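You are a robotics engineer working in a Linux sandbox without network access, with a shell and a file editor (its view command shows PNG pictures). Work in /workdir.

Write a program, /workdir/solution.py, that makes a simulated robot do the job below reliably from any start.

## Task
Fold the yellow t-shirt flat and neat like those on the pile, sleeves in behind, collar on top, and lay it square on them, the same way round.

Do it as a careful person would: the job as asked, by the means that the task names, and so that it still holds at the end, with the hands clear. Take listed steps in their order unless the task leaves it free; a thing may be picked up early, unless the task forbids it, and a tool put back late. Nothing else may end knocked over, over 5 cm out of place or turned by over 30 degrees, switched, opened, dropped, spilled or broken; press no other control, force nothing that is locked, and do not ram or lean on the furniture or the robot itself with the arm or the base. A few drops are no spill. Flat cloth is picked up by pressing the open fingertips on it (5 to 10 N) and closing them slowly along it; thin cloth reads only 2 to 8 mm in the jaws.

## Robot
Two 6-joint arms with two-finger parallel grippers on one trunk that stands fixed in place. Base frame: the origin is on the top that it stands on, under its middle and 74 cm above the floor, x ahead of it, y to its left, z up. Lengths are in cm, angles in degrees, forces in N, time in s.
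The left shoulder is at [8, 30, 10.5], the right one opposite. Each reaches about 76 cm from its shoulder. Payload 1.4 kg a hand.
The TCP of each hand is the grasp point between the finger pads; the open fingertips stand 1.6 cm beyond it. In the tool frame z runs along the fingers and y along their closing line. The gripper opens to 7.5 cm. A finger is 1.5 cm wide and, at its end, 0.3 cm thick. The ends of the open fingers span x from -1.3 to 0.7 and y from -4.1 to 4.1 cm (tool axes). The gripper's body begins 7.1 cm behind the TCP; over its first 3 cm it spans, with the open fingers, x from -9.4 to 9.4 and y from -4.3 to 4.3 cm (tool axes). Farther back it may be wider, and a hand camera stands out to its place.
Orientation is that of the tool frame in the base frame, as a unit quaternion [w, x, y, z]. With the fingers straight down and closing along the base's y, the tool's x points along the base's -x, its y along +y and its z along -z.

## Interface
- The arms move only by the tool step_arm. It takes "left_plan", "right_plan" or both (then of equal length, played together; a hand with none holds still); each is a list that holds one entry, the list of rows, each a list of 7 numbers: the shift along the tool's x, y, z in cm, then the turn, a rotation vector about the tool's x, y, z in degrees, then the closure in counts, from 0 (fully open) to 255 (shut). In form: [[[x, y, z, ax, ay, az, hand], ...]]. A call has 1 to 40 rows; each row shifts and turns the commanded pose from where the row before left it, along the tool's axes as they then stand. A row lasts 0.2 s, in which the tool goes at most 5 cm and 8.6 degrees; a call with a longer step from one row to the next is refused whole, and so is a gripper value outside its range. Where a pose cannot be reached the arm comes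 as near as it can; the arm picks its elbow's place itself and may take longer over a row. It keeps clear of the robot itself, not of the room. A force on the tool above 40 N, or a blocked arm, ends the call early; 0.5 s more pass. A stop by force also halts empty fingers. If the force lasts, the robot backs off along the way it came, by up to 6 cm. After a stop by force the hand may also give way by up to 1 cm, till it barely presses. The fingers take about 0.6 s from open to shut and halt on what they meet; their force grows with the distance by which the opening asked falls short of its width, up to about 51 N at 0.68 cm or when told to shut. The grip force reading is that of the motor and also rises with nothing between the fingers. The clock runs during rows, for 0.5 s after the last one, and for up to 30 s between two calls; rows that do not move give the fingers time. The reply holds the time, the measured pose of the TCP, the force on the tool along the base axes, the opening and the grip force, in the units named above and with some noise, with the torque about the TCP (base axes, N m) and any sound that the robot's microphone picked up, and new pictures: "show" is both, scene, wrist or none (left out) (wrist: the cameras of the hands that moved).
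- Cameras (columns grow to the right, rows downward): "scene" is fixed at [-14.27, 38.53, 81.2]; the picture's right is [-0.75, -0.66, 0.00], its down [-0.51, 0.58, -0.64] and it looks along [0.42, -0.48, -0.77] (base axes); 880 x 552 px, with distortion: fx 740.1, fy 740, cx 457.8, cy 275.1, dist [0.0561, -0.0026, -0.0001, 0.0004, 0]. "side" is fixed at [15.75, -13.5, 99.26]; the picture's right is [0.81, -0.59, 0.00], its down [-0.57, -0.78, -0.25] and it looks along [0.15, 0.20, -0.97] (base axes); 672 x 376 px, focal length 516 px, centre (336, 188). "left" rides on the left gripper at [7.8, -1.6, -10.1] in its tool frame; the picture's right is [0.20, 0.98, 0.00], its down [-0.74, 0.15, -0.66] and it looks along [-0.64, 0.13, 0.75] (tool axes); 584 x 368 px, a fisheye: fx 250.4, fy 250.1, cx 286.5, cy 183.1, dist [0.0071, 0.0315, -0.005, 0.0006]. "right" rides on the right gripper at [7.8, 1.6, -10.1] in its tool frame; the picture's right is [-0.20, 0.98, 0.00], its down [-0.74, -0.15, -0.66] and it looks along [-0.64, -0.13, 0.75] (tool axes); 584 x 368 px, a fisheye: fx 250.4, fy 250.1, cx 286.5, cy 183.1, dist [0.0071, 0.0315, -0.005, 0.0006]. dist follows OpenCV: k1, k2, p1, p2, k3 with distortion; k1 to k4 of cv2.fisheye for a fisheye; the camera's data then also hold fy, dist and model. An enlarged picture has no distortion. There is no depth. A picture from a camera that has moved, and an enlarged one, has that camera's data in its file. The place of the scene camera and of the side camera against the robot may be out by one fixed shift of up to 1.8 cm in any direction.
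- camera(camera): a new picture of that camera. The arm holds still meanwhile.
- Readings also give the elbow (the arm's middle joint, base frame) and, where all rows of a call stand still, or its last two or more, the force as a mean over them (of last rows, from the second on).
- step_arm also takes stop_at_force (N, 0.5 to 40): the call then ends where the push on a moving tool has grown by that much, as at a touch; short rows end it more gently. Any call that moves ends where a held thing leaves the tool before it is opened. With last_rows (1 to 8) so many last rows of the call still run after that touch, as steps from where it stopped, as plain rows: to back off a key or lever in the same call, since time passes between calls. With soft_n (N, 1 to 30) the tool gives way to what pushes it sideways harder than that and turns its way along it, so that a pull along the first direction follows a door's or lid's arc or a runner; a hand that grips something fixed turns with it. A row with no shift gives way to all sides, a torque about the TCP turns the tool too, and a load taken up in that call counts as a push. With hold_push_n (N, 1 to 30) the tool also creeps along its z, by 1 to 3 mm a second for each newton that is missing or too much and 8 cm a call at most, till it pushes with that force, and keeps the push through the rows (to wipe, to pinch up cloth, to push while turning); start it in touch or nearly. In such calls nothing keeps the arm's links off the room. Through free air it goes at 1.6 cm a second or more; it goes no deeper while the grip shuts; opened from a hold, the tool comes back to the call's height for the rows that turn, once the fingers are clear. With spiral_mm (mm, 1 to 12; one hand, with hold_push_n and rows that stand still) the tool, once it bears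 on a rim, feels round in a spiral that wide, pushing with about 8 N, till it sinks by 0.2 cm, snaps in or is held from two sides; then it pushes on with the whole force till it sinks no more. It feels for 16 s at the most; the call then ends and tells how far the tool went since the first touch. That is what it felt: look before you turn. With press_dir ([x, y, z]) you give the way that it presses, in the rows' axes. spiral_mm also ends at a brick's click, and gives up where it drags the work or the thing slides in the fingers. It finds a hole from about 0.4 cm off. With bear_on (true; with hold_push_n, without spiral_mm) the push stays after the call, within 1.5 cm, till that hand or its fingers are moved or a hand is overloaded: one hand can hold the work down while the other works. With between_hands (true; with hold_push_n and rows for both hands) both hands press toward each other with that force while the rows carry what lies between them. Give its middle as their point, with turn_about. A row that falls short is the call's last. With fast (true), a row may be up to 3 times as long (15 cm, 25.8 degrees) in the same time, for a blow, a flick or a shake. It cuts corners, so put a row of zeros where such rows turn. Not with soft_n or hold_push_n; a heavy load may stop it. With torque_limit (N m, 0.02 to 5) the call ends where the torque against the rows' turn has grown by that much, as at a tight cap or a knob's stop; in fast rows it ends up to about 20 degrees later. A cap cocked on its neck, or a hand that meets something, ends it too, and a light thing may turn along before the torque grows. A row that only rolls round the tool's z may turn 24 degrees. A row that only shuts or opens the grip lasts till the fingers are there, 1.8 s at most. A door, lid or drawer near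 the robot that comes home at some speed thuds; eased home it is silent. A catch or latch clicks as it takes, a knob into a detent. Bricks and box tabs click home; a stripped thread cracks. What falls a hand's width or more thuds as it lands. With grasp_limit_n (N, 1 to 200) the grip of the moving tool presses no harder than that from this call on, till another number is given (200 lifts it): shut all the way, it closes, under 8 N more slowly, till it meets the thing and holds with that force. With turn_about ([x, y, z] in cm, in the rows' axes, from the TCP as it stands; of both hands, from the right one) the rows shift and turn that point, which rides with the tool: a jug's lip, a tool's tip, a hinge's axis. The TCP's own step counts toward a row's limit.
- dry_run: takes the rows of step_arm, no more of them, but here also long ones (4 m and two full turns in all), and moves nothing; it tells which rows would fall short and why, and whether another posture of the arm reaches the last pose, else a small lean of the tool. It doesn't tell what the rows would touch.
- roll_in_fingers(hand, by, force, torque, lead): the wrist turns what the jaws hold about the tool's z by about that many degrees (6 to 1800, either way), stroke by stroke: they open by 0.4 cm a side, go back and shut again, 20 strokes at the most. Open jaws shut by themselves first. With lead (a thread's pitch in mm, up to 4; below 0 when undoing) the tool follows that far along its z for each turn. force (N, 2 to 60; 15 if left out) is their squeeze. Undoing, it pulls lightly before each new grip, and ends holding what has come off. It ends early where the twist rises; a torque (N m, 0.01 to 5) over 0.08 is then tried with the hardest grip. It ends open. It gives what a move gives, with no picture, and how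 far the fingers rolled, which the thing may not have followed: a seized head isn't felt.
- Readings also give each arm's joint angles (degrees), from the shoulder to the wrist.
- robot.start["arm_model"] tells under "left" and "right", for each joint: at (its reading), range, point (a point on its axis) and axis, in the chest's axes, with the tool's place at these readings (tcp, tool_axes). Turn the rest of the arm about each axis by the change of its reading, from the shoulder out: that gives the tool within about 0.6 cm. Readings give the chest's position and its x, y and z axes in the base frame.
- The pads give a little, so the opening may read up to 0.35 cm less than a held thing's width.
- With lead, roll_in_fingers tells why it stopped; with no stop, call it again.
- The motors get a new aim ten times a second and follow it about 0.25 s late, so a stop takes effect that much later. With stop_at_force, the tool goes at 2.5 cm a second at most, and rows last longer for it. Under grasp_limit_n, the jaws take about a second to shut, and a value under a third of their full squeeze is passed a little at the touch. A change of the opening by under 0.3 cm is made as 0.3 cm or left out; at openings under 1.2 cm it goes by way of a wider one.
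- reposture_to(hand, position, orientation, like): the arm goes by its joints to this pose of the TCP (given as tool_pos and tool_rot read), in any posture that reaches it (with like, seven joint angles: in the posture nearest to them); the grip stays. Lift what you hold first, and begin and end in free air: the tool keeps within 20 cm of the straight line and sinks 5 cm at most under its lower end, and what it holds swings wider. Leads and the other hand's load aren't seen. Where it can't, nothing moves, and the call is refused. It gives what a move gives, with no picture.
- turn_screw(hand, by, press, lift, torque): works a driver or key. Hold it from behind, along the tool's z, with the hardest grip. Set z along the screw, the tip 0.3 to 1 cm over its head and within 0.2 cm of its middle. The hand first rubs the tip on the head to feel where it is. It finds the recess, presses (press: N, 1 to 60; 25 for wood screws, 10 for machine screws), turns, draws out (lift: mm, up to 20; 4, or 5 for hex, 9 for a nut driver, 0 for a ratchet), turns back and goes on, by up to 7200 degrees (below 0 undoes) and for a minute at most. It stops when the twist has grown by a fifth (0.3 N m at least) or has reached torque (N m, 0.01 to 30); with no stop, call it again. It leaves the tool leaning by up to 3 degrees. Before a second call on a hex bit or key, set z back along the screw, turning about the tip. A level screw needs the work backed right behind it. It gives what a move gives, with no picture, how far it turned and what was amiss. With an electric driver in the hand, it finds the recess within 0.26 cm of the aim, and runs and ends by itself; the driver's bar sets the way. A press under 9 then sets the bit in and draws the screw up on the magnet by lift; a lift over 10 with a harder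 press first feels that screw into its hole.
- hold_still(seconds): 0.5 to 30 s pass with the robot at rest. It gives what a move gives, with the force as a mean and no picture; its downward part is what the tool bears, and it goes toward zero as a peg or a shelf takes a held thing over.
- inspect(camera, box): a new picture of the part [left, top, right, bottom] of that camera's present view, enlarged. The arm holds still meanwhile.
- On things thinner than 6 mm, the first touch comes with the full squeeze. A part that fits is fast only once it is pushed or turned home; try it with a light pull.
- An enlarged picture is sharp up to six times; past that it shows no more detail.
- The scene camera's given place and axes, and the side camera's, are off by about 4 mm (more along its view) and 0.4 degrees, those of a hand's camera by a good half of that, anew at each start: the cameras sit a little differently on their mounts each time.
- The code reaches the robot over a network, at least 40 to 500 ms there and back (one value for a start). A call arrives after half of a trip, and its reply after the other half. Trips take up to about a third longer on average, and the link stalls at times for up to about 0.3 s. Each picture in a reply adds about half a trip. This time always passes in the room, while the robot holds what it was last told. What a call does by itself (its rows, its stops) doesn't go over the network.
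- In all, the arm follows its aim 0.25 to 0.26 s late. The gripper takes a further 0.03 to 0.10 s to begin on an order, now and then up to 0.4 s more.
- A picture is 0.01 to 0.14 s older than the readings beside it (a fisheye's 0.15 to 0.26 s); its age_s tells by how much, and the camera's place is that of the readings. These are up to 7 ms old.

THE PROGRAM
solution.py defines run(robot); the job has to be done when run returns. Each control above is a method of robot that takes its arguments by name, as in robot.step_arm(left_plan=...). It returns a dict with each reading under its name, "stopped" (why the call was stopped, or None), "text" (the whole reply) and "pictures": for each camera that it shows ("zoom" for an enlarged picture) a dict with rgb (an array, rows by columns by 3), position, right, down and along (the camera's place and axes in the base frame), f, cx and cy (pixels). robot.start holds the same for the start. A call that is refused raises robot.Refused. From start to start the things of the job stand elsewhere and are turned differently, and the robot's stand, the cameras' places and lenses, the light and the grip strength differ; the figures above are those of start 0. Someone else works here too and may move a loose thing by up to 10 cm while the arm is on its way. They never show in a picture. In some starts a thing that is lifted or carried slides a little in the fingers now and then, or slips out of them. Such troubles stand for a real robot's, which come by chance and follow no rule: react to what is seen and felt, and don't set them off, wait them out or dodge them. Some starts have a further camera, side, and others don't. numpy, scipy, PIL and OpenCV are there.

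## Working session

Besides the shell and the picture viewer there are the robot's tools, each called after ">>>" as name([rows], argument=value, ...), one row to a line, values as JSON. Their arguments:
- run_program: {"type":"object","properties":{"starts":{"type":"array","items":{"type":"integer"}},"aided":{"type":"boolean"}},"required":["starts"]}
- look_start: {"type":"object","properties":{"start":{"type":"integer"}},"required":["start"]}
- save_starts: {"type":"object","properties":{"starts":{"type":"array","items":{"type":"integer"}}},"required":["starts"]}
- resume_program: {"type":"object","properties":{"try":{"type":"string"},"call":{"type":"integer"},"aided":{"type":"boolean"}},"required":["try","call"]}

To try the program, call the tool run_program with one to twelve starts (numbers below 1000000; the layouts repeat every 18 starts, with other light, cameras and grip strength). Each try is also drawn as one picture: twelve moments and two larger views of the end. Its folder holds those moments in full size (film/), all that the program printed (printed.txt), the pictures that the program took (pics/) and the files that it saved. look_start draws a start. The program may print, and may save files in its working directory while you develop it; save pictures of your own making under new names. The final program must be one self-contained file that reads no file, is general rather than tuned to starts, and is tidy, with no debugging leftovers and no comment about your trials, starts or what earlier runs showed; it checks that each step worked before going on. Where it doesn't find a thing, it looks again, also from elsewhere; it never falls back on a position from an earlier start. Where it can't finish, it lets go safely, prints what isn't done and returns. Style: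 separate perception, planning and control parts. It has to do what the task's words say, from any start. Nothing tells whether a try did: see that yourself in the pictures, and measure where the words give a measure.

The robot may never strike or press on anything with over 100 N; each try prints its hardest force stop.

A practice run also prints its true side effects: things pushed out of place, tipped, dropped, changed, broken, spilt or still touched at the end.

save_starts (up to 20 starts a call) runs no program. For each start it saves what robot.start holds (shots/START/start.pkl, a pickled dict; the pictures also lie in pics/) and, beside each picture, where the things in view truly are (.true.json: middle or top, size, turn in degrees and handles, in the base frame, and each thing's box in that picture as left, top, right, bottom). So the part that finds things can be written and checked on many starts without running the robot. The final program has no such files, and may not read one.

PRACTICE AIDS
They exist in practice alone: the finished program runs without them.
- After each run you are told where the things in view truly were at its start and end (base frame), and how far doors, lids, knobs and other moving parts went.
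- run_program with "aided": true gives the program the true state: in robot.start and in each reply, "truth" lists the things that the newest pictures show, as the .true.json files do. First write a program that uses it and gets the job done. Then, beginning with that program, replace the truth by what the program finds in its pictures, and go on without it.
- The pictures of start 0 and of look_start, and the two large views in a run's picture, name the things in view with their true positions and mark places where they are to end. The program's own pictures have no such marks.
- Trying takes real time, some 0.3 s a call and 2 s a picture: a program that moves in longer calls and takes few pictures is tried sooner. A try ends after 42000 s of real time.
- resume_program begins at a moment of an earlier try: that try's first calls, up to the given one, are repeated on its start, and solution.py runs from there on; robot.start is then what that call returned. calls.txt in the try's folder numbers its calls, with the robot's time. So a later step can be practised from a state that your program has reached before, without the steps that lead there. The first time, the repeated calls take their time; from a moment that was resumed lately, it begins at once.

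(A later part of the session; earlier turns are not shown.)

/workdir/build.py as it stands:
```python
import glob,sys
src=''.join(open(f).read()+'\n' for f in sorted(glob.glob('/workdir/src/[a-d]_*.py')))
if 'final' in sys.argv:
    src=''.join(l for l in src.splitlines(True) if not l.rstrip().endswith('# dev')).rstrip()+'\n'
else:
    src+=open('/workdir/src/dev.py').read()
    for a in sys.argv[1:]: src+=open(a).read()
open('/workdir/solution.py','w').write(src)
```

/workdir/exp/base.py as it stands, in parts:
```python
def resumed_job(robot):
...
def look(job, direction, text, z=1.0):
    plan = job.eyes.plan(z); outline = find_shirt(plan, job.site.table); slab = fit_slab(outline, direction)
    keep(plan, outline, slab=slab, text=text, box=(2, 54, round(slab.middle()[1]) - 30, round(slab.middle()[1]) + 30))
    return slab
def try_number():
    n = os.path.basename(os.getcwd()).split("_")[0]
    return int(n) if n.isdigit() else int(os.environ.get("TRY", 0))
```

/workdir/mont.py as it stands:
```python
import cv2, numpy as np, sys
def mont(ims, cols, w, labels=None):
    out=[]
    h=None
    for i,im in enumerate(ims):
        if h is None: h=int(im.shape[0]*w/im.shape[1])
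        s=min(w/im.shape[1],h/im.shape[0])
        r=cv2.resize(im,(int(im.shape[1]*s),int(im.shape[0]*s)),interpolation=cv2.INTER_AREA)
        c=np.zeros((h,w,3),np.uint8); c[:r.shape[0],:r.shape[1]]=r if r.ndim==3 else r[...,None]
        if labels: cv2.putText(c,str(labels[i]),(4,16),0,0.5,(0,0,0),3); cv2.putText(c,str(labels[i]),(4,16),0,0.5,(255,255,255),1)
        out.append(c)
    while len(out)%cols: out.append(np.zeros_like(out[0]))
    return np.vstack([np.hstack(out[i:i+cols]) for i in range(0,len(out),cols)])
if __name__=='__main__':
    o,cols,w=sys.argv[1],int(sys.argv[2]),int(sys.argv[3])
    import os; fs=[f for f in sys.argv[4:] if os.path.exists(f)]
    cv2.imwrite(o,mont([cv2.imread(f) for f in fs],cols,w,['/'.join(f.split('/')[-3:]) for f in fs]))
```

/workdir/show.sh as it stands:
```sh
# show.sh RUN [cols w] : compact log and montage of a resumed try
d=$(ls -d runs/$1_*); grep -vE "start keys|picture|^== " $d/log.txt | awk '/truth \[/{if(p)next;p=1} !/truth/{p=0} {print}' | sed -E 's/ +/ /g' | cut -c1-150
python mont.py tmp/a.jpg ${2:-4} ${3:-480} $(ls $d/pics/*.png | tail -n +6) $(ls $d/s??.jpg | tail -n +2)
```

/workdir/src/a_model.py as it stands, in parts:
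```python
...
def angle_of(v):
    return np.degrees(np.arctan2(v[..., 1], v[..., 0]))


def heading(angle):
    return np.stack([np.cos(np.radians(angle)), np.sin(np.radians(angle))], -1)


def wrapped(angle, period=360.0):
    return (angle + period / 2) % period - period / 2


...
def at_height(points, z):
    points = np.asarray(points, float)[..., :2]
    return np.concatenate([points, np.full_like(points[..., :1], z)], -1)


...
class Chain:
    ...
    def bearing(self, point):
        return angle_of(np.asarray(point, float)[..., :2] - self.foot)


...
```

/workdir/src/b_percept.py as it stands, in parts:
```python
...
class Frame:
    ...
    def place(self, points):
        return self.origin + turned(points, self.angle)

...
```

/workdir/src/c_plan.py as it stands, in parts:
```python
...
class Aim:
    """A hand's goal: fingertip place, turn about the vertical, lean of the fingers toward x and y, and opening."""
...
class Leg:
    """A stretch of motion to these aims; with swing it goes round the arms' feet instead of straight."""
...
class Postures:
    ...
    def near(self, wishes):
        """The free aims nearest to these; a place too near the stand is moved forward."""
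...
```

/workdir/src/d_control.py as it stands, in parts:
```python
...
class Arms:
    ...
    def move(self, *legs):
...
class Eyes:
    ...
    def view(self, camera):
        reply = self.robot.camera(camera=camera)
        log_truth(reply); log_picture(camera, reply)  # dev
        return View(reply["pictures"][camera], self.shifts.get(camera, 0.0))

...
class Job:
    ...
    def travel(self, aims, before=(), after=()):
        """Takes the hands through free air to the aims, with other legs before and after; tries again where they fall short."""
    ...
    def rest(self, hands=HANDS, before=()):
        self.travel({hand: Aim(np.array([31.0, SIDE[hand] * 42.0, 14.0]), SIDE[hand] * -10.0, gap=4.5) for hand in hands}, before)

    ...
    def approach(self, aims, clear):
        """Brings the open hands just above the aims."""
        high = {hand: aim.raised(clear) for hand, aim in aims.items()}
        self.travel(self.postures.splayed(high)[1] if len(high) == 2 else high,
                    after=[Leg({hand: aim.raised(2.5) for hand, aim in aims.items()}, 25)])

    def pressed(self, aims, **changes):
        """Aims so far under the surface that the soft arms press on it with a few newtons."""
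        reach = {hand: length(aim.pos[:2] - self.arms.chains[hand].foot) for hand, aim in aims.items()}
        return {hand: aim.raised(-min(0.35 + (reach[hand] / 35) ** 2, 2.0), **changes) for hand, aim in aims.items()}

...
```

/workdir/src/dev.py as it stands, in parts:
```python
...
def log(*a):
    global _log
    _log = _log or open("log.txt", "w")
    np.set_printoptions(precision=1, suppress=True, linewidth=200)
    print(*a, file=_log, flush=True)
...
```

>>> run_program(starts=[30,31,32,33,34,35,36,37,38,39,40,41], aided=true)

```text
start 30: the program ran to its end; ended at 163 s after 82 calls; force stops 0; side effects: none; picture: runs/017_start30/film.png
truly, at the start (base frame, cm): yellow t-shirt middle [22.8, 16.3, 3.6], its own corners (two of the hem, then the upper outer ends) [[23.2, 17.3, 2.4], [22.5, 17.8, 0.1], [21.8, 11.6, 0.1], [18.5, 25.6, 0.1]], the middle of its top edge [15.7, 16.2, 0.5], 18% lying open; folded teal t-shirt middle [17.7, 57.3, 3.1], turned 99.0 degrees; folded red t-shirt middle [17.4, 57.5, 1.0], turned 96.0 degrees
truly, at the end (base frame, cm): yellow t-shirt middle [22.3, 51.4, 4.3], its own corners (two of the hem, then the upper outer ends) [[41.0, 42.9, 0.6], [34.4, 35.9, 1.0], [29.0, 63.0, 3.9], [10.7, 59.1, 4.3]], the middle of its top edge [7.3, 55.3, 5.0], 41% lying open; folded teal t-shirt middle [17.6, 57.3, 3.1], turned 99.0 degrees; sun cap middle [-13.0, 64.0, 4.7], turned 160.0 degrees

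start 31: the program ran to its end; ended at 212 s after 93 calls; force stops 0; side effects: none; picture: runs/017_start31/film.png
truly, at the start (base frame, cm): yellow t-shirt middle [25.9, 9.7, 3.6], its own corners (two of the hem, then the upper outer ends) [[26.0, 10.7, 2.4], [25.2, 11.0, 0.1], [26.3, 4.9, 0.1], [19.2, 17.5, 0.1]], the middle of its top edge [19.1, 7.6, 0.5], 18% lying open; folded teal t-shirt middle [30.0, 35.5, 3.1], turned 110.0 degrees; folded red t-shirt middle [29.7, 36.1, 1.0], turned 107.0 degrees
truly, at the end (base frame, cm): yellow t-shirt middle [32.8, 31.0, 5.8], its own corners (two of the hem, then the upper outer ends) [[26.3, 33.4, 5.1], [32.8, 29.5, 5.1], [36.0, 32.4, 5.8], [24.0, 34.3, 5.1]], the middle of its top edge [21.6, 33.0, 4.3], 21% lying open; folded teal t-shirt middle [29.9, 35.8, 3.1], turned 114.0 degrees; folded red t-shirt middle [29.7, 36.1, 1.0], turned 107.0 degrees; sun cap middle [-8.0, 59.0, 4.7], turned 160.0 degrees

start 32: the program ran to its end; ended at 179 s after 84 calls; force stops 0; side effects: none; picture: runs/017_start32/film.png
truly, at the start (base frame, cm): yellow t-shirt middle [27.5, 13.2, 3.6], its own corners (two of the hem, then the upper outer ends) [[28.0, 14.1, 2.4], [27.3, 14.7, 0.1], [26.5, 8.5, 0.1], [23.6, 22.6, 0.1]], the middle of its top edge [20.5, 13.3, 0.5], 18% lying open; folded teal t-shirt middle [21.2, 49.9, 3.1], turned 103.0 degrees; folded red t-shirt middle [21.0, 50.1, 1.0], turned 101.0 degrees
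truly, at the end (base frame, cm): yellow t-shirt middle [17.9, 48.4, 5.8], its own corners (two of the hem, then the upper outer ends) [[10.6, 47.6, 4.6], [10.4, 49.9, 4.4], [17.9, 47.4, 5.6], [13.8, 51.8, 6.6]], the middle of its top edge [10.0, 46.6, 5.3], 24% lying open; folded teal t-shirt middle [21.2, 49.9, 3.1], turned 103.0 degrees; folded red t-shirt middle [21.0, 50.1, 1.0], turned 101.0 degrees; sun cap middle [-8.0, 69.0, 4.7], turned 160.0 degrees

start 33: the program ran to its end; ended at 187 s after 112 calls; force stops 0; side effects: none; picture: runs/017_start33/film.png
truly, at the start (base frame, cm): yellow t-shirt middle [19.7, 7.1, 3.6], its own corners (two of the hem, then the upper outer ends) [[20.3, 8.0, 2.4], [19.6, 8.6, 0.1], [18.2, 2.5, 0.1], [16.6, 16.8, 0.1]], the middle of its top edge [12.7, 7.8, 0.5], 18% lying open; folded teal t-shirt middle [24.2, 48.2, 3.1], turned 99.0 degrees; folded red t-shirt middle [24.0, 48.4, 1.0], turned 97.0 degrees
truly, at the end (base frame, cm): yellow t-shirt middle [27.7, -0.4, 0.5], its own corners (two of the hem, then the upper outer ends) [[46.3, 15.0, -2.9], [46.3, -16.2, -2.0], [21.0, -24.0, 1.0], [20.6, 24.1, 1.0]], the middle of its top edge [25.9, -0.1, 0.6], 70% lying open; folded teal t-shirt middle [24.2, 48.2, 3.1], turned 99.0 degrees; folded red t-shirt middle [24.0, 48.4, 1.0], turned 97.0 degrees

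start 34: the program ran to its end; ended at 199 s after 93 calls; force stops 0; side effects: none; picture: runs/017_start34/film.png
truly, at the start (base frame, cm): yellow t-shirt middle [25.1, 10.5, 3.6], its own corners (two of the hem, then the upper outer ends) [[25.4, 11.5, 2.4], [24.7, 12.0, 0.1], [24.5, 5.7, 0.1], [20.2, 19.5, 0.1]], the middle of its top edge [18.0, 9.9, 0.5], 18% lying open; folded teal t-shirt middle [28.2, 37.3, 3.1], turned 85.0 degrees; folded red t-shirt middle [28.4, 38.6, 1.0], turned 82.0 degrees
truly, at the end (base frame, cm): yellow t-shirt middle [29.7, 28.3, 4.1], its own corners (two of the hem, then the upper outer ends) [[38.4, 11.0, 0.8], [25.5, 17.5, 0.2], [34.6, 39.0, 5.2], [28.5, 21.6, 0.5]], the middle of its top edge [20.8, 36.4, 5.7], 34% lying open; folded teal t-shirt middle [28.2, 37.3, 3.1], turned 85.0 degrees; folded red t-shirt middle [28.4, 38.6, 1.0], turned 82.0 degrees; sun cap middle [-8.0, 59.0, 4.7], turned 160.0 degrees

start 35: the program ran to its end; ended at 217 s after 100 calls; force stops 0; side effects: none; picture: runs/017_start35/film.png
truly, at the start (base frame, cm): yellow t-shirt middle [16.6, 7.1, 3.6], its own corners (two of the hem, then the upper outer ends) [[17.3, 7.8, 2.4], [16.8, 8.6, 0.1], [14.1, 3.0, 0.1], [15.8, 17.3, 0.1]], the middle of its top edge [9.9, 9.4, 0.5], 18% lying open; folded teal t-shirt middle [24.7, 54.4, 3.1], turned 112.0 degrees; folded red t-shirt middle [24.5, 55.1, 1.0], turned 109.0 degrees
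truly, at the end (base frame, cm): yellow t-shirt middle [33.4, 51.4, 4.0], its own corners (two of the hem, then the upper outer ends) [[46.5, 38.0, -0.6], [32.4, 33.6, 0.8], [31.7, 65.5, 4.2], [38.3, 57.6, 0.1]], the middle of its top edge [18.6, 51.2, 4.8], 35% lying open; folded teal t-shirt middle [24.7, 54.4, 3.1], turned 112.0 degrees; folded red t-shirt middle [24.5, 55.1, 1.0], turned 109.0 degrees; sun cap middle [-13.0, 64.0, 4.7], turned 160.0 degrees

start 36: the program ran to its end; ended at 253 s after 105 calls; force stops 0; side effects: none; picture: runs/017_start36/film.png
truly, at the start (base frame, cm): yellow t-shirt middle [24.2, 17.5, 3.6], its own corners (two of the hem, then the upper outer ends) [[24.3, 18.5, 2.4], [23.5, 18.8, 0.1], [24.7, 12.7, 0.1], [17.4, 25.2, 0.1]], the middle of its top edge [17.5, 15.3, 0.5], 18% lying open; folded teal t-shirt middle [24.0, 51.3, 3.1], turned 87.0 degrees; folded red t-shirt middle [24.2, 52.4, 1.0], turned 85.0 degrees
truly, at the end (base frame, cm): yellow t-shirt middle [26.2, -0.1, 0.6], its own corners (two of the hem, then the upper outer ends) [[45.5, 13.6, 0.3], [47.0, -14.6, 0.9], [20.4, -23.7, 0.9], [15.0, 23.4, 1.4]], the middle of its top edge [25.1, 1.2, 0.6], 70% lying open; folded teal t-shirt middle [24.0, 51.3, 3.1], turned 87.0 degrees; folded red t-shirt middle [24.2, 52.4, 1.0], turned 85.0 degrees

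start 37: the program ran to its end; ended at 200 s after 93 calls; force stops 0; side effects: none; picture: runs/017_start37/film.png
truly, at the start (base frame, cm): yellow t-shirt middle [21.8, 1.8, 3.6], its own corners (two of the hem, then the upper outer ends) [[22.5, 2.5, 2.4], [22.0, 3.2, 0.1], [19.4, -2.4, 0.1], [20.8, 11.9, 0.1]], the middle of its top edge [15.1, 3.9, 0.5], 18% lying open; folded teal t-shirt middle [29.3, 37.1, 3.1], turned 97.0 degrees; folded red t-shirt middle [29.1, 37.5, 1.0], turned 94.0 degrees
truly, at the end (base frame, cm): yellow t-shirt middle [32.5, 34.6, 5.7], its own corners (two of the hem, then the upper outer ends) [[28.2, 37.8, 5.1], [28.8, 35.9, 4.3], [32.0, 38.1, 4.3], [26.8, 37.0, 6.1]], the middle of its top edge [22.5, 33.0, 4.3], 25% lying open; folded teal t-shirt middle [29.3, 37.1, 3.1], turned 97.0 degrees; folded red t-shirt middle [29.1, 37.5, 1.0], turned 94.0 degrees; sun cap middle [-8.0, 59.0, 4.7], turned 160.0 degrees

start 38: the program ran to its end; ended at 237 s after 121 calls; force stops 0; side effects: none; picture: runs/017_start38/film.png
truly, at the start (base frame, cm): yellow t-shirt middle [18.4, 9.7, 3.6], its own corners (two of the hem, then the upper outer ends) [[18.7, 10.7, 2.4], [17.9, 11.1, 0.1], [18.0, 4.9, 0.1], [13.1, 18.4, 0.1]], the middle of its top edge [11.4, 8.7, 0.5], 18% lying open; folded teal t-shirt middle [22.6, 55.8, 3.1], turned 79.0 degrees; folded red t-shirt middle [22.9, 57.0, 1.0], turned 76.0 degrees
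truly, at the end (base frame, cm): yellow t-shirt middle [20.3, 56.5, 5.8], its own corners (two of the hem, then the upper outer ends) [[10.0, 54.6, 5.0], [14.0, 60.3, 4.3], [16.3, 56.6, 4.7], [15.7, 61.0, 5.9]], the middle of its top edge [11.5, 59.8, 4.6], 24% lying open; folded teal t-shirt middle [22.6, 55.8, 3.1], turned 79.0 degrees; folded red t-shirt middle [22.9, 57.0, 1.0], turned 76.0 degrees; sun cap middle [-13.0, 64.0, 4.7], turned 160.0 degrees

start 39: the program ran to its end; ended at 126 s after 58 calls; force stops 0; side effects: child tee on the floor; picture: runs/017_start39/film.png
truly, at the start (base frame, cm): yellow t-shirt middle [21.1, 12.8, 3.6], its own corners (two of the hem, then the upper outer ends) [[21.9, 13.4, 2.4], [21.5, 14.2, 0.1], [18.1, 9.0, 0.1], [21.6, 23.0, 0.1]], the middle of its top edge [14.7, 15.9, 0.5], 18% lying open; folded teal t-shirt middle [25.7, 53.1, 3.1], turned 115.0 degrees; folded red t-shirt middle [25.5, 54.1, 1.0], turned 113.0 degrees
truly, at the end (base frame, cm): yellow t-shirt middle [48.3, -6.5, -72.4], its own corners (two of the hem, then the upper outer ends) [[33.3, -8.5, -73.8], [53.9, 9.9, -73.0], [41.6, -14.8, -73.3], [38.1, -8.6, -73.5]], the middle of its top edge [46.9, -19.9, -73.7], 31% lying open; folded teal t-shirt middle [25.7, 53.1, 3.1], turned 115.0 degrees; folded red t-shirt middle [25.5, 54.1, 1.0], turned 113.0 degrees

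start 40: the program ran to its end; ended at 245 s after 117 calls; force stops 0; side effects: none; picture: runs/017_start40/film.png
truly, at the start (base frame, cm): yellow t-shirt middle [22.9, 13.6, 3.6], its own corners (two of the hem, then the upper outer ends) [[23.3, 14.5, 2.4], [22.6, 15.0, 0.1], [22.1, 8.8, 0.1], [18.4, 22.8, 0.1]], the middle of its top edge [15.8, 13.2, 0.5], 18% lying open; folded teal t-shirt middle [29.6, 41.6, 3.1], turned 61.0 degrees; folded red t-shirt middle [30.3, 41.8, 1.0], turned 59.0 degrees
truly, at the end (base frame, cm): yellow t-shirt middle [28.8, -3.3, 1.4], its own corners (two of the hem, then the upper outer ends) [[37.2, -18.6, 1.2], [41.3, -0.5, 0.6], [18.0, 16.9, 3.2], [32.7, -20.3, 0.6]], the middle of its top edge [30.3, 4.6, 0.2], 50% lying open; folded teal t-shirt middle [29.6, 41.6, 3.1], turned 61.0 degrees; folded red t-shirt middle [30.3, 41.8, 1.0], turned 59.0 degrees; sun cap middle [-8.0, 59.0, 4.7], turned 160.0 degrees

start 41: the program ran to its end; ended at 211 s after 101 calls; force stops 0; side effects: none; picture: runs/017_start41/film.png
truly, at the start (base frame, cm): yellow t-shirt middle [18.6, 6.3, 3.6], its own corners (two of the hem, then the upper outer ends) [[19.3, 7.0, 2.4], [18.8, 7.7, 0.1], [16.2, 2.1, 0.1], [17.6, 16.4, 0.1]], the middle of its top edge [11.9, 8.4, 0.5], 18% lying open; folded teal t-shirt middle [18.0, 56.5, 3.1], turned 82.0 degrees; folded red t-shirt middle [18.3, 57.9, 1.0], turned 79.0 degrees
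truly, at the end (base frame, cm): yellow t-shirt middle [18.5, 58.8, 5.7], its own corners (two of the hem, then the upper outer ends) [[21.7, 55.3, 4.5], [18.5, 55.3, 4.3], [13.0, 61.7, 4.4], [14.3, 65.3, 6.0]], the middle of its top edge [9.7, 62.3, 4.6], 28% lying open; folded teal t-shirt middle [18.0, 56.5, 3.1], turned 82.0 degrees; folded red t-shirt middle [18.3, 57.9, 1.0], turned 79.0 degrees; sun cap middle [-13.0, 64.0, 4.7], turned 160.0 degrees
```

```bash
cd /workdir; for s in $(seq 30 41); do echo "--- $s"; grep -E "^== |TROUBLE|halving|^transfer" runs/017_start$s/log.txt | sed -E 's/\[\(array.*//; s/ \[\]$//' | awk '/corner|side|fold/{printf "%s ", $3; next} {print}' | cut -c1-200; done
```

```text
--- 30
== s01 pile 56 0.80 [-0.6  1.2] 3.7
corner corner corner corner side fold fold == s09 strip
halving [(32, -1, 0, 15, 37), (32, -1, 8, 15, 49), (32, -1, 14, 15, 55), (33, -1, 20, 20, 43), (35, -1, 22, 20, 37), (38, -1, 23, 15, 43), (36, 1, 20, 20, 37), (31, 5, 15, 15, 43), (27, 9, 10, 20, 37)
== s10 packet
== s11 pile 52 0.75 [-0.2  1.3] 4.1
transfer left 90 6.637499999999999
== s12 hover [-0.2  0.8] 3
== s13 laid [ 2.3 -1.2] -11
== s14 stroked [-0.2 -1.3] -9
--- 31
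== s01 pile 48 0.60 [-0.1  0.6] -1.0
== s02 pile 48 0.58 [-0.   0.5] -2.0
== s03 pile 48 0.60 [-0.1  0.5] -1.6
== s04 pile 48 0.59 [-0.1  0.5] -1.8
== s05 pile 31 0.31 [-2.9 -3.9] 89.1
== s06 pile 42 0.51 [-0.3  1. ] 0.2
== s07 pile 49 0.67 [-1.   0.7] 2.1
corner corner corner side fold fold fold == s15 strip
halving [(31, -7, 0, 37, 7), (31, -7, 8, 49, 1), (31, -7, 14, 49, 7), (31, -7, 20, 55, 13), (31, -7, 22, 61, 7), (31, -7, 23, 61, 7), (32, -4, 20, 55, 7), (33, 1, 15, 49, 7), (35, 7, 10, 49, 7), (36, 
== s16 packet
== s17 pile 51 0.70 [-0.3  0.7] -1.8
transfer left -90 6.299999999999999
== s18 hover [2.6 1.6] 26
== s19 laid [-0.7 -1.5] -0
== s20 stroked [ 0.9 -3.3] -11
--- 32
== s01 pile 54 0.74 [ 1.1 -1.8] 2.8
corner corner corner side side fold fold == s09 strip
halving [(30, -1, 0, 15, 29), (30, -1, 8, 15, 36), (30, -1, 14, 14, 41), (31, -1, 20, 15, 41), (34, -1, 22, 20, 30), (36, -1, 23, 15, 29), (34, 1, 20, 15, 29), (30, 5, 15, 15, 29), (26, 9, 10, 15, 29)
== s10 packet
== s11 pile 47 0.62 [ 0.3 -1.2] 4.1
transfer left 90 5.175
== s12 hover [0.5 2.5] -1
== s13 laid [ 0.1 -1. ] -6
== s14 stroked [-4.5 -1.1] -1
--- 33
== s01 pile 54 0.77 [-0.  -2.2] -1.4
corner corner corner TROUBLE a hand holds no cloth
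corner corner corner side TROUBLE a pose was out of reach
side TROUBLE stopped in row 3 (right hand): the arm was blocked (forearm on the other arm); the commanded pose is now the measured one
side TROUBLE stopped in row 9 (left hand): the arm was blocked (arm near the other arm); the commanded pose is now the measured one
side TROUBLE stopped in row 9 (left hand): the arm was blocked (arm near the other arm); the commanded pose is now the measured one
side TROUBLE stopped in row 9 (left hand): the arm was blocked (arm near the other arm); the commanded pose is now the measured one
side TROUBLE stopped in row 3 (left hand): the arm was blocked (arm near the other arm); the commanded pose is now the measured one
side TROUBLE stopped in row 9 (left hand): the arm was blocked (arm near the other arm); the commanded pose is now the measured one
side TROUBLE stopped in row 9 (left hand): the arm was blocked (arm near the other arm); the commanded pose is now the measured one
side TROUBLE stopped in row 9 (left hand): the arm was blocked (arm near the other arm); the commanded pose is now the measured one
side TROUBLE stopped in row 9 (left hand): the arm was blocked (arm near the other arm); the commanded pose is now the measured one
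side TROUBLE stopped in row 9 (left hand): the arm was blocked (arm near the other arm); the commanded pose is now the measured one
side TROUBLE stopped in row 9 (left hand): the arm was blocked (arm near the other arm); the commanded pose is now the measured one
side TROUBLE stopped in row 9 (left hand): the arm was blocked (arm near the other arm); the commanded pose is now the measured one
side TROUBLE a hand does not get where it should
--- 34
== s01 pile 50 0.65 [1.1 0.6] -1.5
corner corner corner corner side side fold fold == s10 strip
halving [(31, -3, 0, 37, 15), (31, -3, 8, 43, 15), (31, -3, 14, 55, 9), (30, -3, 20, 49, 14), (26, -3, 22, 37, 15), (22, -3, 23, 37, 14), (24, -1, 20, 37, 14), (28, 4, 15, 37, 14), (32, 8, 10, 37, 14)
== s11 packet
== s12 pile 51 0.74 [ 0.4 -0.6] -5.5
transfer left -90 19.716339342645675
== s13 hover [-2.6 -0.7] 37
== s14 laid [ 2.2 -3. ] -35
== s15 stroked [-3.6 -3.1] -26
--- 35
== s01 pile 46 0.63 [-0.6  3.3] 2.3
corner corner corner side TROUBLE a hand holds no cloth
side side fold TROUBLE a hand holds no cloth
side fold fold == s12 strip
halving [(31, -2, 0, 7, 45), (31, -2, 8, 7, 51), (31, -2, 14, 1, 62), (33, -1, 20, 13, 45), (37, 1, 22, 7, 51), (40, 4, 23, 7, 45), (38, 5, 20, 7, 45), (32, 8, 15, 7, 45), (27, 11, 10, 7, 45), (23, 13
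== s13 packet
== s14 pile 50 0.69 [-0.5  3.2] 0.9
transfer left 90 10.0125
== s15 hover [-3.2  1.7] -6
== s16 laid [ 3.2 -0.8] -14
== s17 stroked [1.5 0.3] -13
--- 36
== s01 pile 48 0.56 [0.4 2. ] 2.7
== s02 pile 50 0.69 [0.2 1.8] 0.4
corner corner corner side side side side side side side corner corner side 
--- 37
== s01 pile 47 0.56 [ 0.3 -0.1] -0.5
== s02 pile 47 0.55 [ 0.5 -0.1] -0.3
== s03 pile 46 0.55 [ 0.5 -0.1] -0.2
== s04 pile 47 0.57 [ 0.5 -0.2] -0.5
== s05 pile 33 0.42 [ 1.  -0.9] 1.2
== s06 pile 46 0.54 [ 0.6 -0.3] -1.9
== s07 pile 46 0.55 [ 0.5 -0.2] -0.9
== s08 pile 46 0.54 [ 0.6 -0.1] -1.3
== s09 pile 47 0.66 [-0.5 -0.1] 3.1
corner corner corner side fold fold == s16 strip
halving [(31, -5, 0, 37, 7), (31, -5, 8, 43, 7), (31, -5, 14, 55, 1), (30, -5, 20, 55, 7), (26, -5, 22, 37, 13), (22, -5, 23, 37, 7), (24, -2, 20, 37, 7), (28, 2, 15, 37, 7), (32, 6, 10, 37, 7), (35, 
== s17 packet
== s18 pile 49 0.67 [-0.1  0.6] 1.1
transfer left -90 8.999001174244768
== s19 hover [ 1.1 -1.5] 8
== s20 laid [ 2.3 -1. ] -27
== s21 stroked [ 0.8 -1. ] -20
--- 38
== s01 pile 52 0.74 [0.2 0.6] 1.4
corner corner corner side corner TROUBLE a hand holds no cloth
corner corner corner corner side side fold == s14 strip
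halving [(31, -2, 0, 7, 45), (31, -2, 8, 19, 45), (31, -2, 14, 7, 57), (32, -1, 20, 13, 45), (36, 2, 22, 7, 45), (40, 4, 23, 7, 45), (37, 6, 20, 7, 45), (32, 8, 15, 7, 45), (27, 11, 10, 7, 45), (23, 1
== s15 packet
== s16 pile 54 0.78 [0.1 1.1] 1.0
transfer left 90 6.75
== s17 hover [-2.3  1.7] 0
== s18 laid [2.4 0. ] 1
== s19 stroked [-3.1  0.4] -4
--- 39
== s01 pile 57 0.83 [0.7 0.4] 4.7
corner corner corner side side fold == s08 strip
halving [(32, -1, 0, 7, 45), (32, -1, 8, 7, 51), (32, -1, 14, 1, 62), (32, -1, 20, 7, 62), (34, -1, 22, 7, 69), (35, -1, 23, 7, 69), (34, 2, 20, 7, 62), (32, 7, 15, 7, 51), (30, 13, 10, 7, 45), (28, 1
--- 40
== s01 pile 52 0.70 [-0.3  1.5] 2.9
corner corner corner corner corner corner side corner corner fold == s12 strip
halving [(31, -1, 0, 7, 37), (31, -1, 8, 13, 43), (31, -1, 14, 7, 55), (32, -1, 20, 7, 49), (36, -1, 22, 13, 37), (40, -1, 23, 7, 37), (37, 1, 20, 7, 37), (32, 4, 15, 7, 37), (27, 7, 10, 7, 37), (23, 
== s13 packet
corner TROUBLE a pose was out of reach
corner corner corner 
--- 41
== s01 pile 54 0.80 [-2.4  1.6] 3.2
corner corner corner side side side side fold fold == s11 strip
halving [(31, -2, 0, 15, 37), (31, -2, 8, 9, 49), (31, -2, 14, 15, 49), (32, -2, 20, 15, 49), (35, -2, 22, 20, 37), (37, -2, 23, 15, 37), (35, 0, 20, 15, 37), (31, 4, 15, 15, 37), (26, 8, 10, 15, 37),
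== s12 packet
== s13 pile 54 0.78 [-2.1  2.2] 3.6
transfer left 90 5.5125
== s14 hover [-1.1  2.1] -6
== s15 laid [3.6 1.8] -1
== s16 stroked [-0.3  2.8] 2
```

```bash
cd /workdir && cat > rows.py <<'E'
"""rows.py RUN tag,tag,... w [starts]: one row per start with the last sketch of each tag"""
import sys,glob,re,cv2,numpy as np
from mont import mont
tags=sys.argv[2].split(','); ims=[];L=[]
for d in sorted(glob.glob(f'runs/{sys.argv[1]}_*start*'),key=lambda d:int(d.split('start')[1].split('_')[0])):
    s=d.split('start')[1]
    if len(sys.argv)>4 and s not in sys.argv[4].split(','): continue
    ls=[l for l in open(d+'/log.txt') if l.startswith('==')]
    row=[([l[3:6] for l in ls if l[7:].startswith(t)] or [None])[-1] for t in tags]
    if not any(row[1:]): continue
    for r in row:
        im=cv2.imread(f'{d}/{r}.jpg') if r else np.zeros((400,400,3),np.uint8)
        if im.shape[1]>1.2*im.shape[0]: k=(im.shape[1]-im.shape[0])//2; im=im[:,k:-k]
        ims.append(im); L.append(f'{s} {r}')
cv2.imwrite('tmp/a.jpg',mont(ims,len(tags)*(2 if len(tags)<5 else 1),int(sys.argv[3]),L),[1,90])
E
python rows.py 017 strip,packet,laid,stroked 245
```

```text
(no output)
```

View /workdir/tmp/a.jpg

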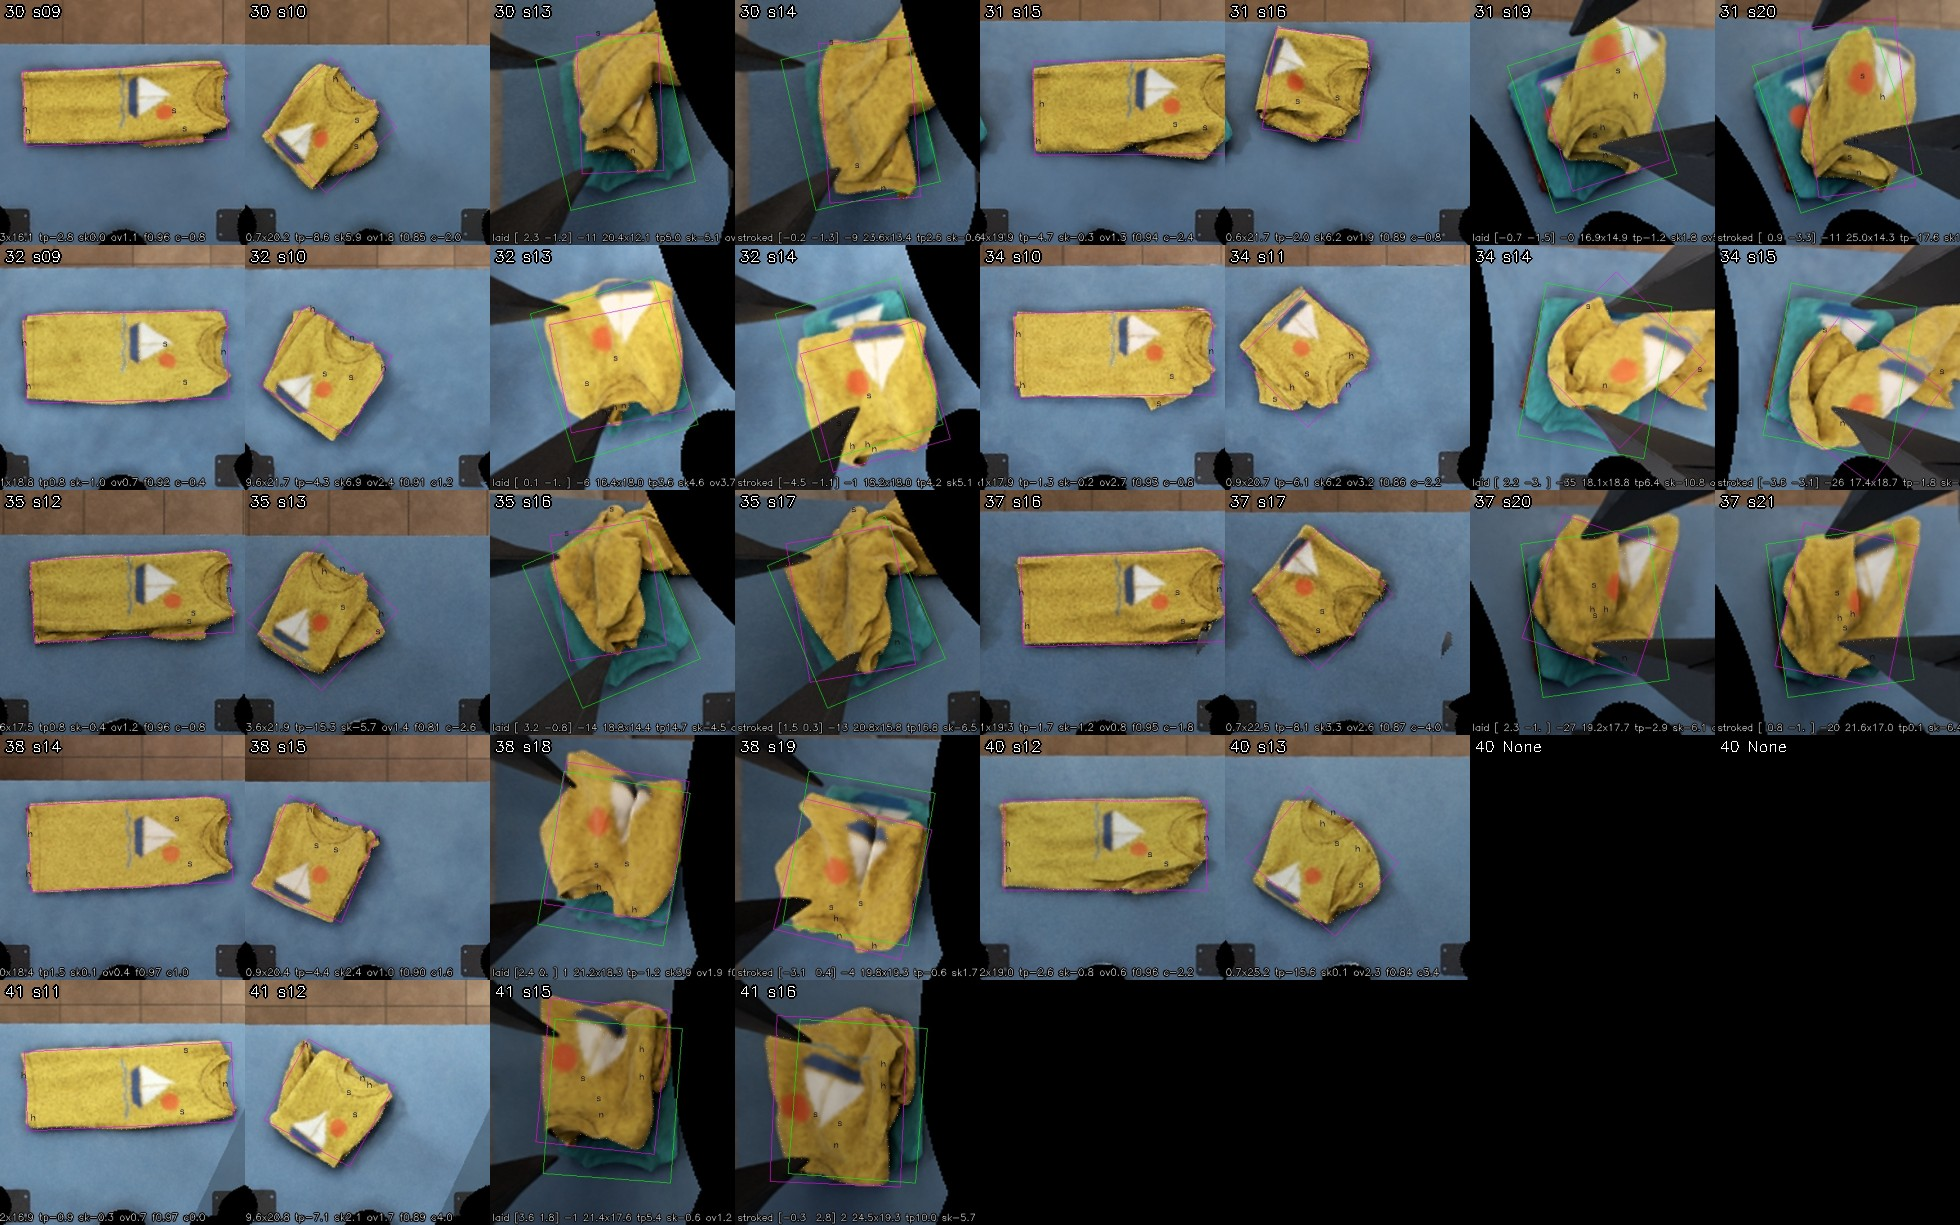

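```bash
cd /workdir && sed -n '/^halving/,$p' runs/017_start39/log.txt | grep -v picture | sed -E 's/ +/ /g' | cut -c1-260; cat > exp/lib.py <<'E'
def observer(job, target, frm=(30.0, -22.0), z=17.0):
    d = angle_of(np.array(target) - frm)
    a = job.postures.near({"right": Aim(at_height(frm, z), d, tuple(55 * heading(d)), 7.5)})
    job.travel(a)
def hang_test(job, packet, at, inward, deep, slant, hang, gap=7.5, hand="left", q=None, end_slant=20, pull=1.0):
    """at: rim point; inward: direction into the packet"""
    ch = job.arms.chains[hand]; b = ch.bearing(at); d = heading(inward)
    yaw = b + wrapped(inward + 90 - b, 180)
    A = lambda x, z, s=0, g=0.0: {hand: Aim(at_height(at + x * d, z), yaw, tuple(s * d), g)}
    c, s = np.cos(np.radians(slant)), np.sin(np.radians(slant))
    x0 = min(deep - gap / 2 * c, gap / 2 * c - 0.6)
    job.approach(A(x0, 2.5 + gap / 2 * s, slant, gap), 7)
    job.arms.move(Leg(job.pressed(A(x0, 0.6 + gap / 2 * s, slant, gap)), seconds=0.6), Leg(job.pressed(A(x0, 0.6 + gap / 2 * s, slant, gap))),
                  Leg(job.pressed(A(deep, 0.7, slant)), seconds=0.8), Leg(job.pressed(A(deep, 0.7, slant))), Leg(A(deep, 3, slant), seconds=0.4))
    job.eyes.view(hand)
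    job.arms.move(Leg(A(deep + 3, 9, slant / 2), 14), Leg(A(deep + 8, hang - 1), 14), Leg(A(deep + hang - 3, hang + 5), 14), Leg(A(deep + hang - 3, hang + 5), seconds=0.6))
    job.eyes.view("right")
    job.arms.move(*(Leg(A(deep + hang - 2 - (hang - 2 + pull) * np.sin(np.radians(t)), 1.2 + (hang - 2) * np.cos(np.radians(t)), end_slant * t / 90), 12) for t in (0, 25, 50, 70, 90)))
    job.eyes.view("right")
    job.rest([hand], [Leg(A(deep - pull - 3, 2.6, end_slant, 6), seconds=0.6), Leg(A(-pull - 3, 3.5, end_slant, 6), 10), Leg(A(-pull - 3, 9, 0, 6), 20)])
    job.rest()
    return look(job, packet.angle, "after", 1.6)
E
cat > exp/a.py <<'E'
def run(robot):
    job = resumed_job(robot)
    p = look(job, 46.5, "packet", 1.6); L = p.length; v = try_number() - 18
    observer(job, p.place([4, 0]))
    if v == 0: hang_test(job, p, p.place([L, 0]), p.angle + 180, 4.0, 20, L - 4)
    if v == 1: hang_test(job, p, p.place([L, 0]), p.angle + 180, 7.0, 12, L - 7)
E
python build.py exp/base.py exp/lib.py exp/a.py; sed -i 's/tail -n +6) \$(ls \$d\/s??.jpg | tail -n +2)/tail -n +6 | grep -vE "side|scene") $(ls $d\/s??.jpg | tail -n +2)/' show.sh; TRY=18 python fake.py 26 /workdir/runs/016_start26/s02.npz,/workdir/runs/016_start26/s02.npz 2>&1 | tail -3;  TRY=18 python fake.py 8 /workdir/runs/016_start26/s02.npz,/workdir/runs/016_start26/s02.npz 2>&1 | tail -3
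```

```text
halving [(32, -1, 0, 7, 45), (32, -1, 8, 7, 51), (32, -1, 14, 1, 62), (32, -1, 20, 7, 62), (34, -1, 22, 7, 69), (35, -1, 23, 7, 69), (34, 2, 20, 7, 62), (32, 7, 15, 7, 51), (30, 13, 10, 7, 45), (28, 17, 6, 7, 45), (27, 20, 2, 1, 50)]
t=109.7 rows 7 sim 6.3 real 6 
 left aim [37.2 -0.8 2.5 3.8 -7.5 -0.5 6. ] err [-0.2 -0.2 0.4] w 5.95 F [-5.0, 4.2, -0.5]
 right aim [26.2 -1.6 2.5 3.8 44.9 3. 6. ] err [-0.7 -0.1 0.3] w 6.02 F [0.5, 0.8, 1.6]
 truth [[33.4, 20.5, 0.2], [24.2, 19.8, 0.2], [38.0, -9.6, 0.1], [27.5, -13.8, 0.9]] neck [32.1, -21.5, 0.2] open 0.52 top 2.9
t=116.8 rows 7 sim 7.1 real 111 
 left aim [37.2 -0.8 3. 3.8 -7.5 -0.5 0. ] err [-0.1 -0.1 -1. ] w 0.51 F [4.6, -3.0, -0.2]
 right aim [26.2 -1.6 3. 3.8 44.9 3. 0. ] err [-0. -0.1 -0.6] w 0.61 F [-0.2, 0.1, -2.5]
 truth [[35.2, 18.1, 0.2], [23.2, 17.0, 0.2], [38.0, -7.9, 0.1], [27.2, -11.5, 0.9]] neck [31.0, -19.0, 0.2] open 0.45 top 4.0
t=121.6 rows 20 sim 4.8 real 74 
 left aim [32.7 21.9 2. 18.8 -1.4 -0.5 0. ] err [-0.8 -0.6 -0. ] w 0.48 F [1.7, -0.8, 1.5]
 right aim [22.2 18.3 2. 18.8 48.3 16.5 0. ] err [-0.1 -0.7 0.8] w 0.61 F [-1.0, -3.0, 0.6]
 truth [[41.0, 6.0, 0.5], [26.3, 3.0, 1.5], [26.6, 7.9, 0.7], [30.4, 6.9, 1.2]] neck [32.4, 2.0, 0.5] open 0.26 top 4.0
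t=122.9 rows 12 sim 1.3 real 21 right hand out of reach, approached as far as the arm can: row 3 (row 3: the arm would meet the other arm; short by 2.4 cm and 0.0 degrees)
 left aim [ 31. 42. 14. -10. 0. 0. 4.5] err [ 0.9 -16.7 -10. ] w 3.5 F [0.9, -0.2, 0.4]
 right aim [ 31. -42. 14. 10. 0. 0. 4.5] err [ -9.4 62.1 -10.7] w 3.47 F [0.3, -5.9, -0.8]
 truth [[40.5, 5.5, 0.4], [25.8, 3.7, 1.5], [26.4, 8.6, 0.7], [30.0, 7.3, 1.1]] neck [31.7, 2.2, 0.3] open 0.28 top 3.8
t=125.8 rows 8 sim 2.9 real 39 
 left aim [ 31. 42. 14. -10. 0. 0. 4.5] err [-0.3 0.1 -0.2] w 4.59 F [-1.0, -0.8, -2.1]
 right aim [ 31. -42. 14. 10. 0. 0. 4.5] err [-0.6 0.5 -0.1] w 4.49 F [-2.6, 1.0, -2.5]
 truth [[33.3, -8.5, -73.8], [53.9, 9.9, -73.0], [41.6, -14.8, -73.3], [38.1, -8.6, -73.5]] neck [46.9, -19.9, -73.7] open 0.31 top -69.3
    s.start=pickle.load(open(f'/workdir/shots/{i}/start.pkl','rb')); s.s=dict(s.start); s.start['truth']=truth(i); s.m=m; s.scen=scen; s.k=0; s.shut=False; s.i=i
                        ~~~~^^^^^^^^^^^^^^^^^^^^^^^^^^^^^^^^^^^^^^
FileNotFoundError: [Errno 2] No such file or directory: '/workdir/shots/26/start.pkl'
t 10.0 left WALL 67.5
t 13.6 left REACH [52. -0. -3.] -99.0
t 13.6 left WALL 71.2
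```

>>> resume_program(try="016_start26", call=77, aided=true)

```text
start 26: the program ran to its end; ended at 157 s after 17 calls; force stops 0; side effects: none; picture: runs/018_start26/film.png
truly, at the start (base frame, cm): yellow t-shirt middle [21.7, 1.7, 3.6], its own corners (two of the hem, then the upper outer ends) [[22.6, 2.3, 2.4], [22.3, 3.1, 0.1], [18.5, -1.9, 0.1], [22.9, 11.9, 0.1]], the middle of its top edge [15.6, 5.2, 0.5], 18% lying open; folded teal t-shirt middle [29.6, 50.5, 3.1], turned 111.0 degrees; folded red t-shirt middle [29.4, 51.2, 1.0], turned 108.0 degrees
truly, at the end (base frame, cm): yellow t-shirt middle [32.2, 5.3, 2.2], its own corners (two of the hem, then the upper outer ends) [[33.2, -3.8, 0.5], [26.8, 4.3, 0.1], [26.6, 2.3, 2.3], [26.9, -0.2, 3.3]], the middle of its top edge [23.6, 0.1, 0.8], 25% lying open; folded teal t-shirt middle [29.6, 50.5, 3.1], turned 111.0 degrees; sun cap middle [-8.0, 59.0, 4.7], turned 160.0 degrees
```

>>> resume_program(try="016_start26", call=77, aided=true)

```text
start 26: the program ran to its end; ended at 156 s after 17 calls; force stops 0; side effects: none; picture: runs/019_start26/film.png
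truly, at the start (base frame, cm): yellow t-shirt middle [21.7, 1.7, 3.6], its own corners (two of the hem, then the upper outer ends) [[22.6, 2.3, 2.4], [22.3, 3.1, 0.1], [18.5, -1.9, 0.1], [22.9, 11.9, 0.1]], the middle of its top edge [15.6, 5.2, 0.5], 18% lying open; folded teal t-shirt middle [29.6, 50.5, 3.1], turned 111.0 degrees; folded red t-shirt middle [29.4, 51.2, 1.0], turned 108.0 degrees
truly, at the end (base frame, cm): yellow t-shirt middle [32.5, 5.6, 1.9], its own corners (two of the hem, then the upper outer ends) [[32.0, -2.3, 0.2], [25.7, 4.5, 0.2], [27.1, 3.5, 2.3], [27.9, 0.9, 3.3]], the middle of its top edge [25.1, -0.4, 0.7], 27% lying open; folded teal t-shirt middle [29.6, 50.5, 3.1], turned 111.0 degrees; sun cap middle [-8.0, 59.0, 4.7], turned 160.0 degrees
```

```bash
cd /workdir; cat > sh2.sh <<'E'
# sh2.sh cols w RUN... : slab lines and one montage of several resumed tries
c=$1; w=$2; shift 2; f=""
for r in "$@"; do d=$(ls -d runs/${r}_*); echo "-- $r"; grep -E "slab|TROUBLE|stopped|reach|NOTE" $d/log.txt | tail -n +2 | sed -E 's/ +/ /g' | cut -c1-170; grep "truth \[" $d/log.txt | tail -1; f="$f $(ls $d/pics/*.png | tail -n +6 | grep -E "${CAM:-left|right}") $(ls $d/s??.jpg | tail -n +2)"; done
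python mont.py tmp/a.jpg $c $w $f
E
bash sh2.sh 4 480 018 019
```

```text
-- 018
 slab [25.1 -3.3] 46.8 packet 21.4x19.9 tp-2.0 sk2.7 ov1.6 f0.89 c1.6
 slab [24.4 -2.8] 46.9 after 19.3x17.8 tp-6.5 sk8.6 ov2.7 f0.87 c1.4
      truth [[33.2, -3.8, 0.5], [26.8, 4.3, 0.1], [26.6, 2.3, 2.3], [26.9, -0.2, 3.3]] neck [23.6, 0.1, 0.8] open 0.25 top 5.8
-- 019
 slab [25.1 -3.3] 46.7 packet 21.4x19.9 tp-2.1 sk2.7 ov1.5 f0.89 c1.6
 slab [24.9 -2.2] 44.3 after 18.3x19.7 tp-3.8 sk2.2 ov3.0 f0.92 c1.4
      truth [[32.0, -2.3, 0.2], [25.7, 4.5, 0.2], [27.1, 3.5, 2.3], [27.9, 0.9, 3.3]] neck [25.1, -0.4, 0.7] open 0.27 top 4.5
```

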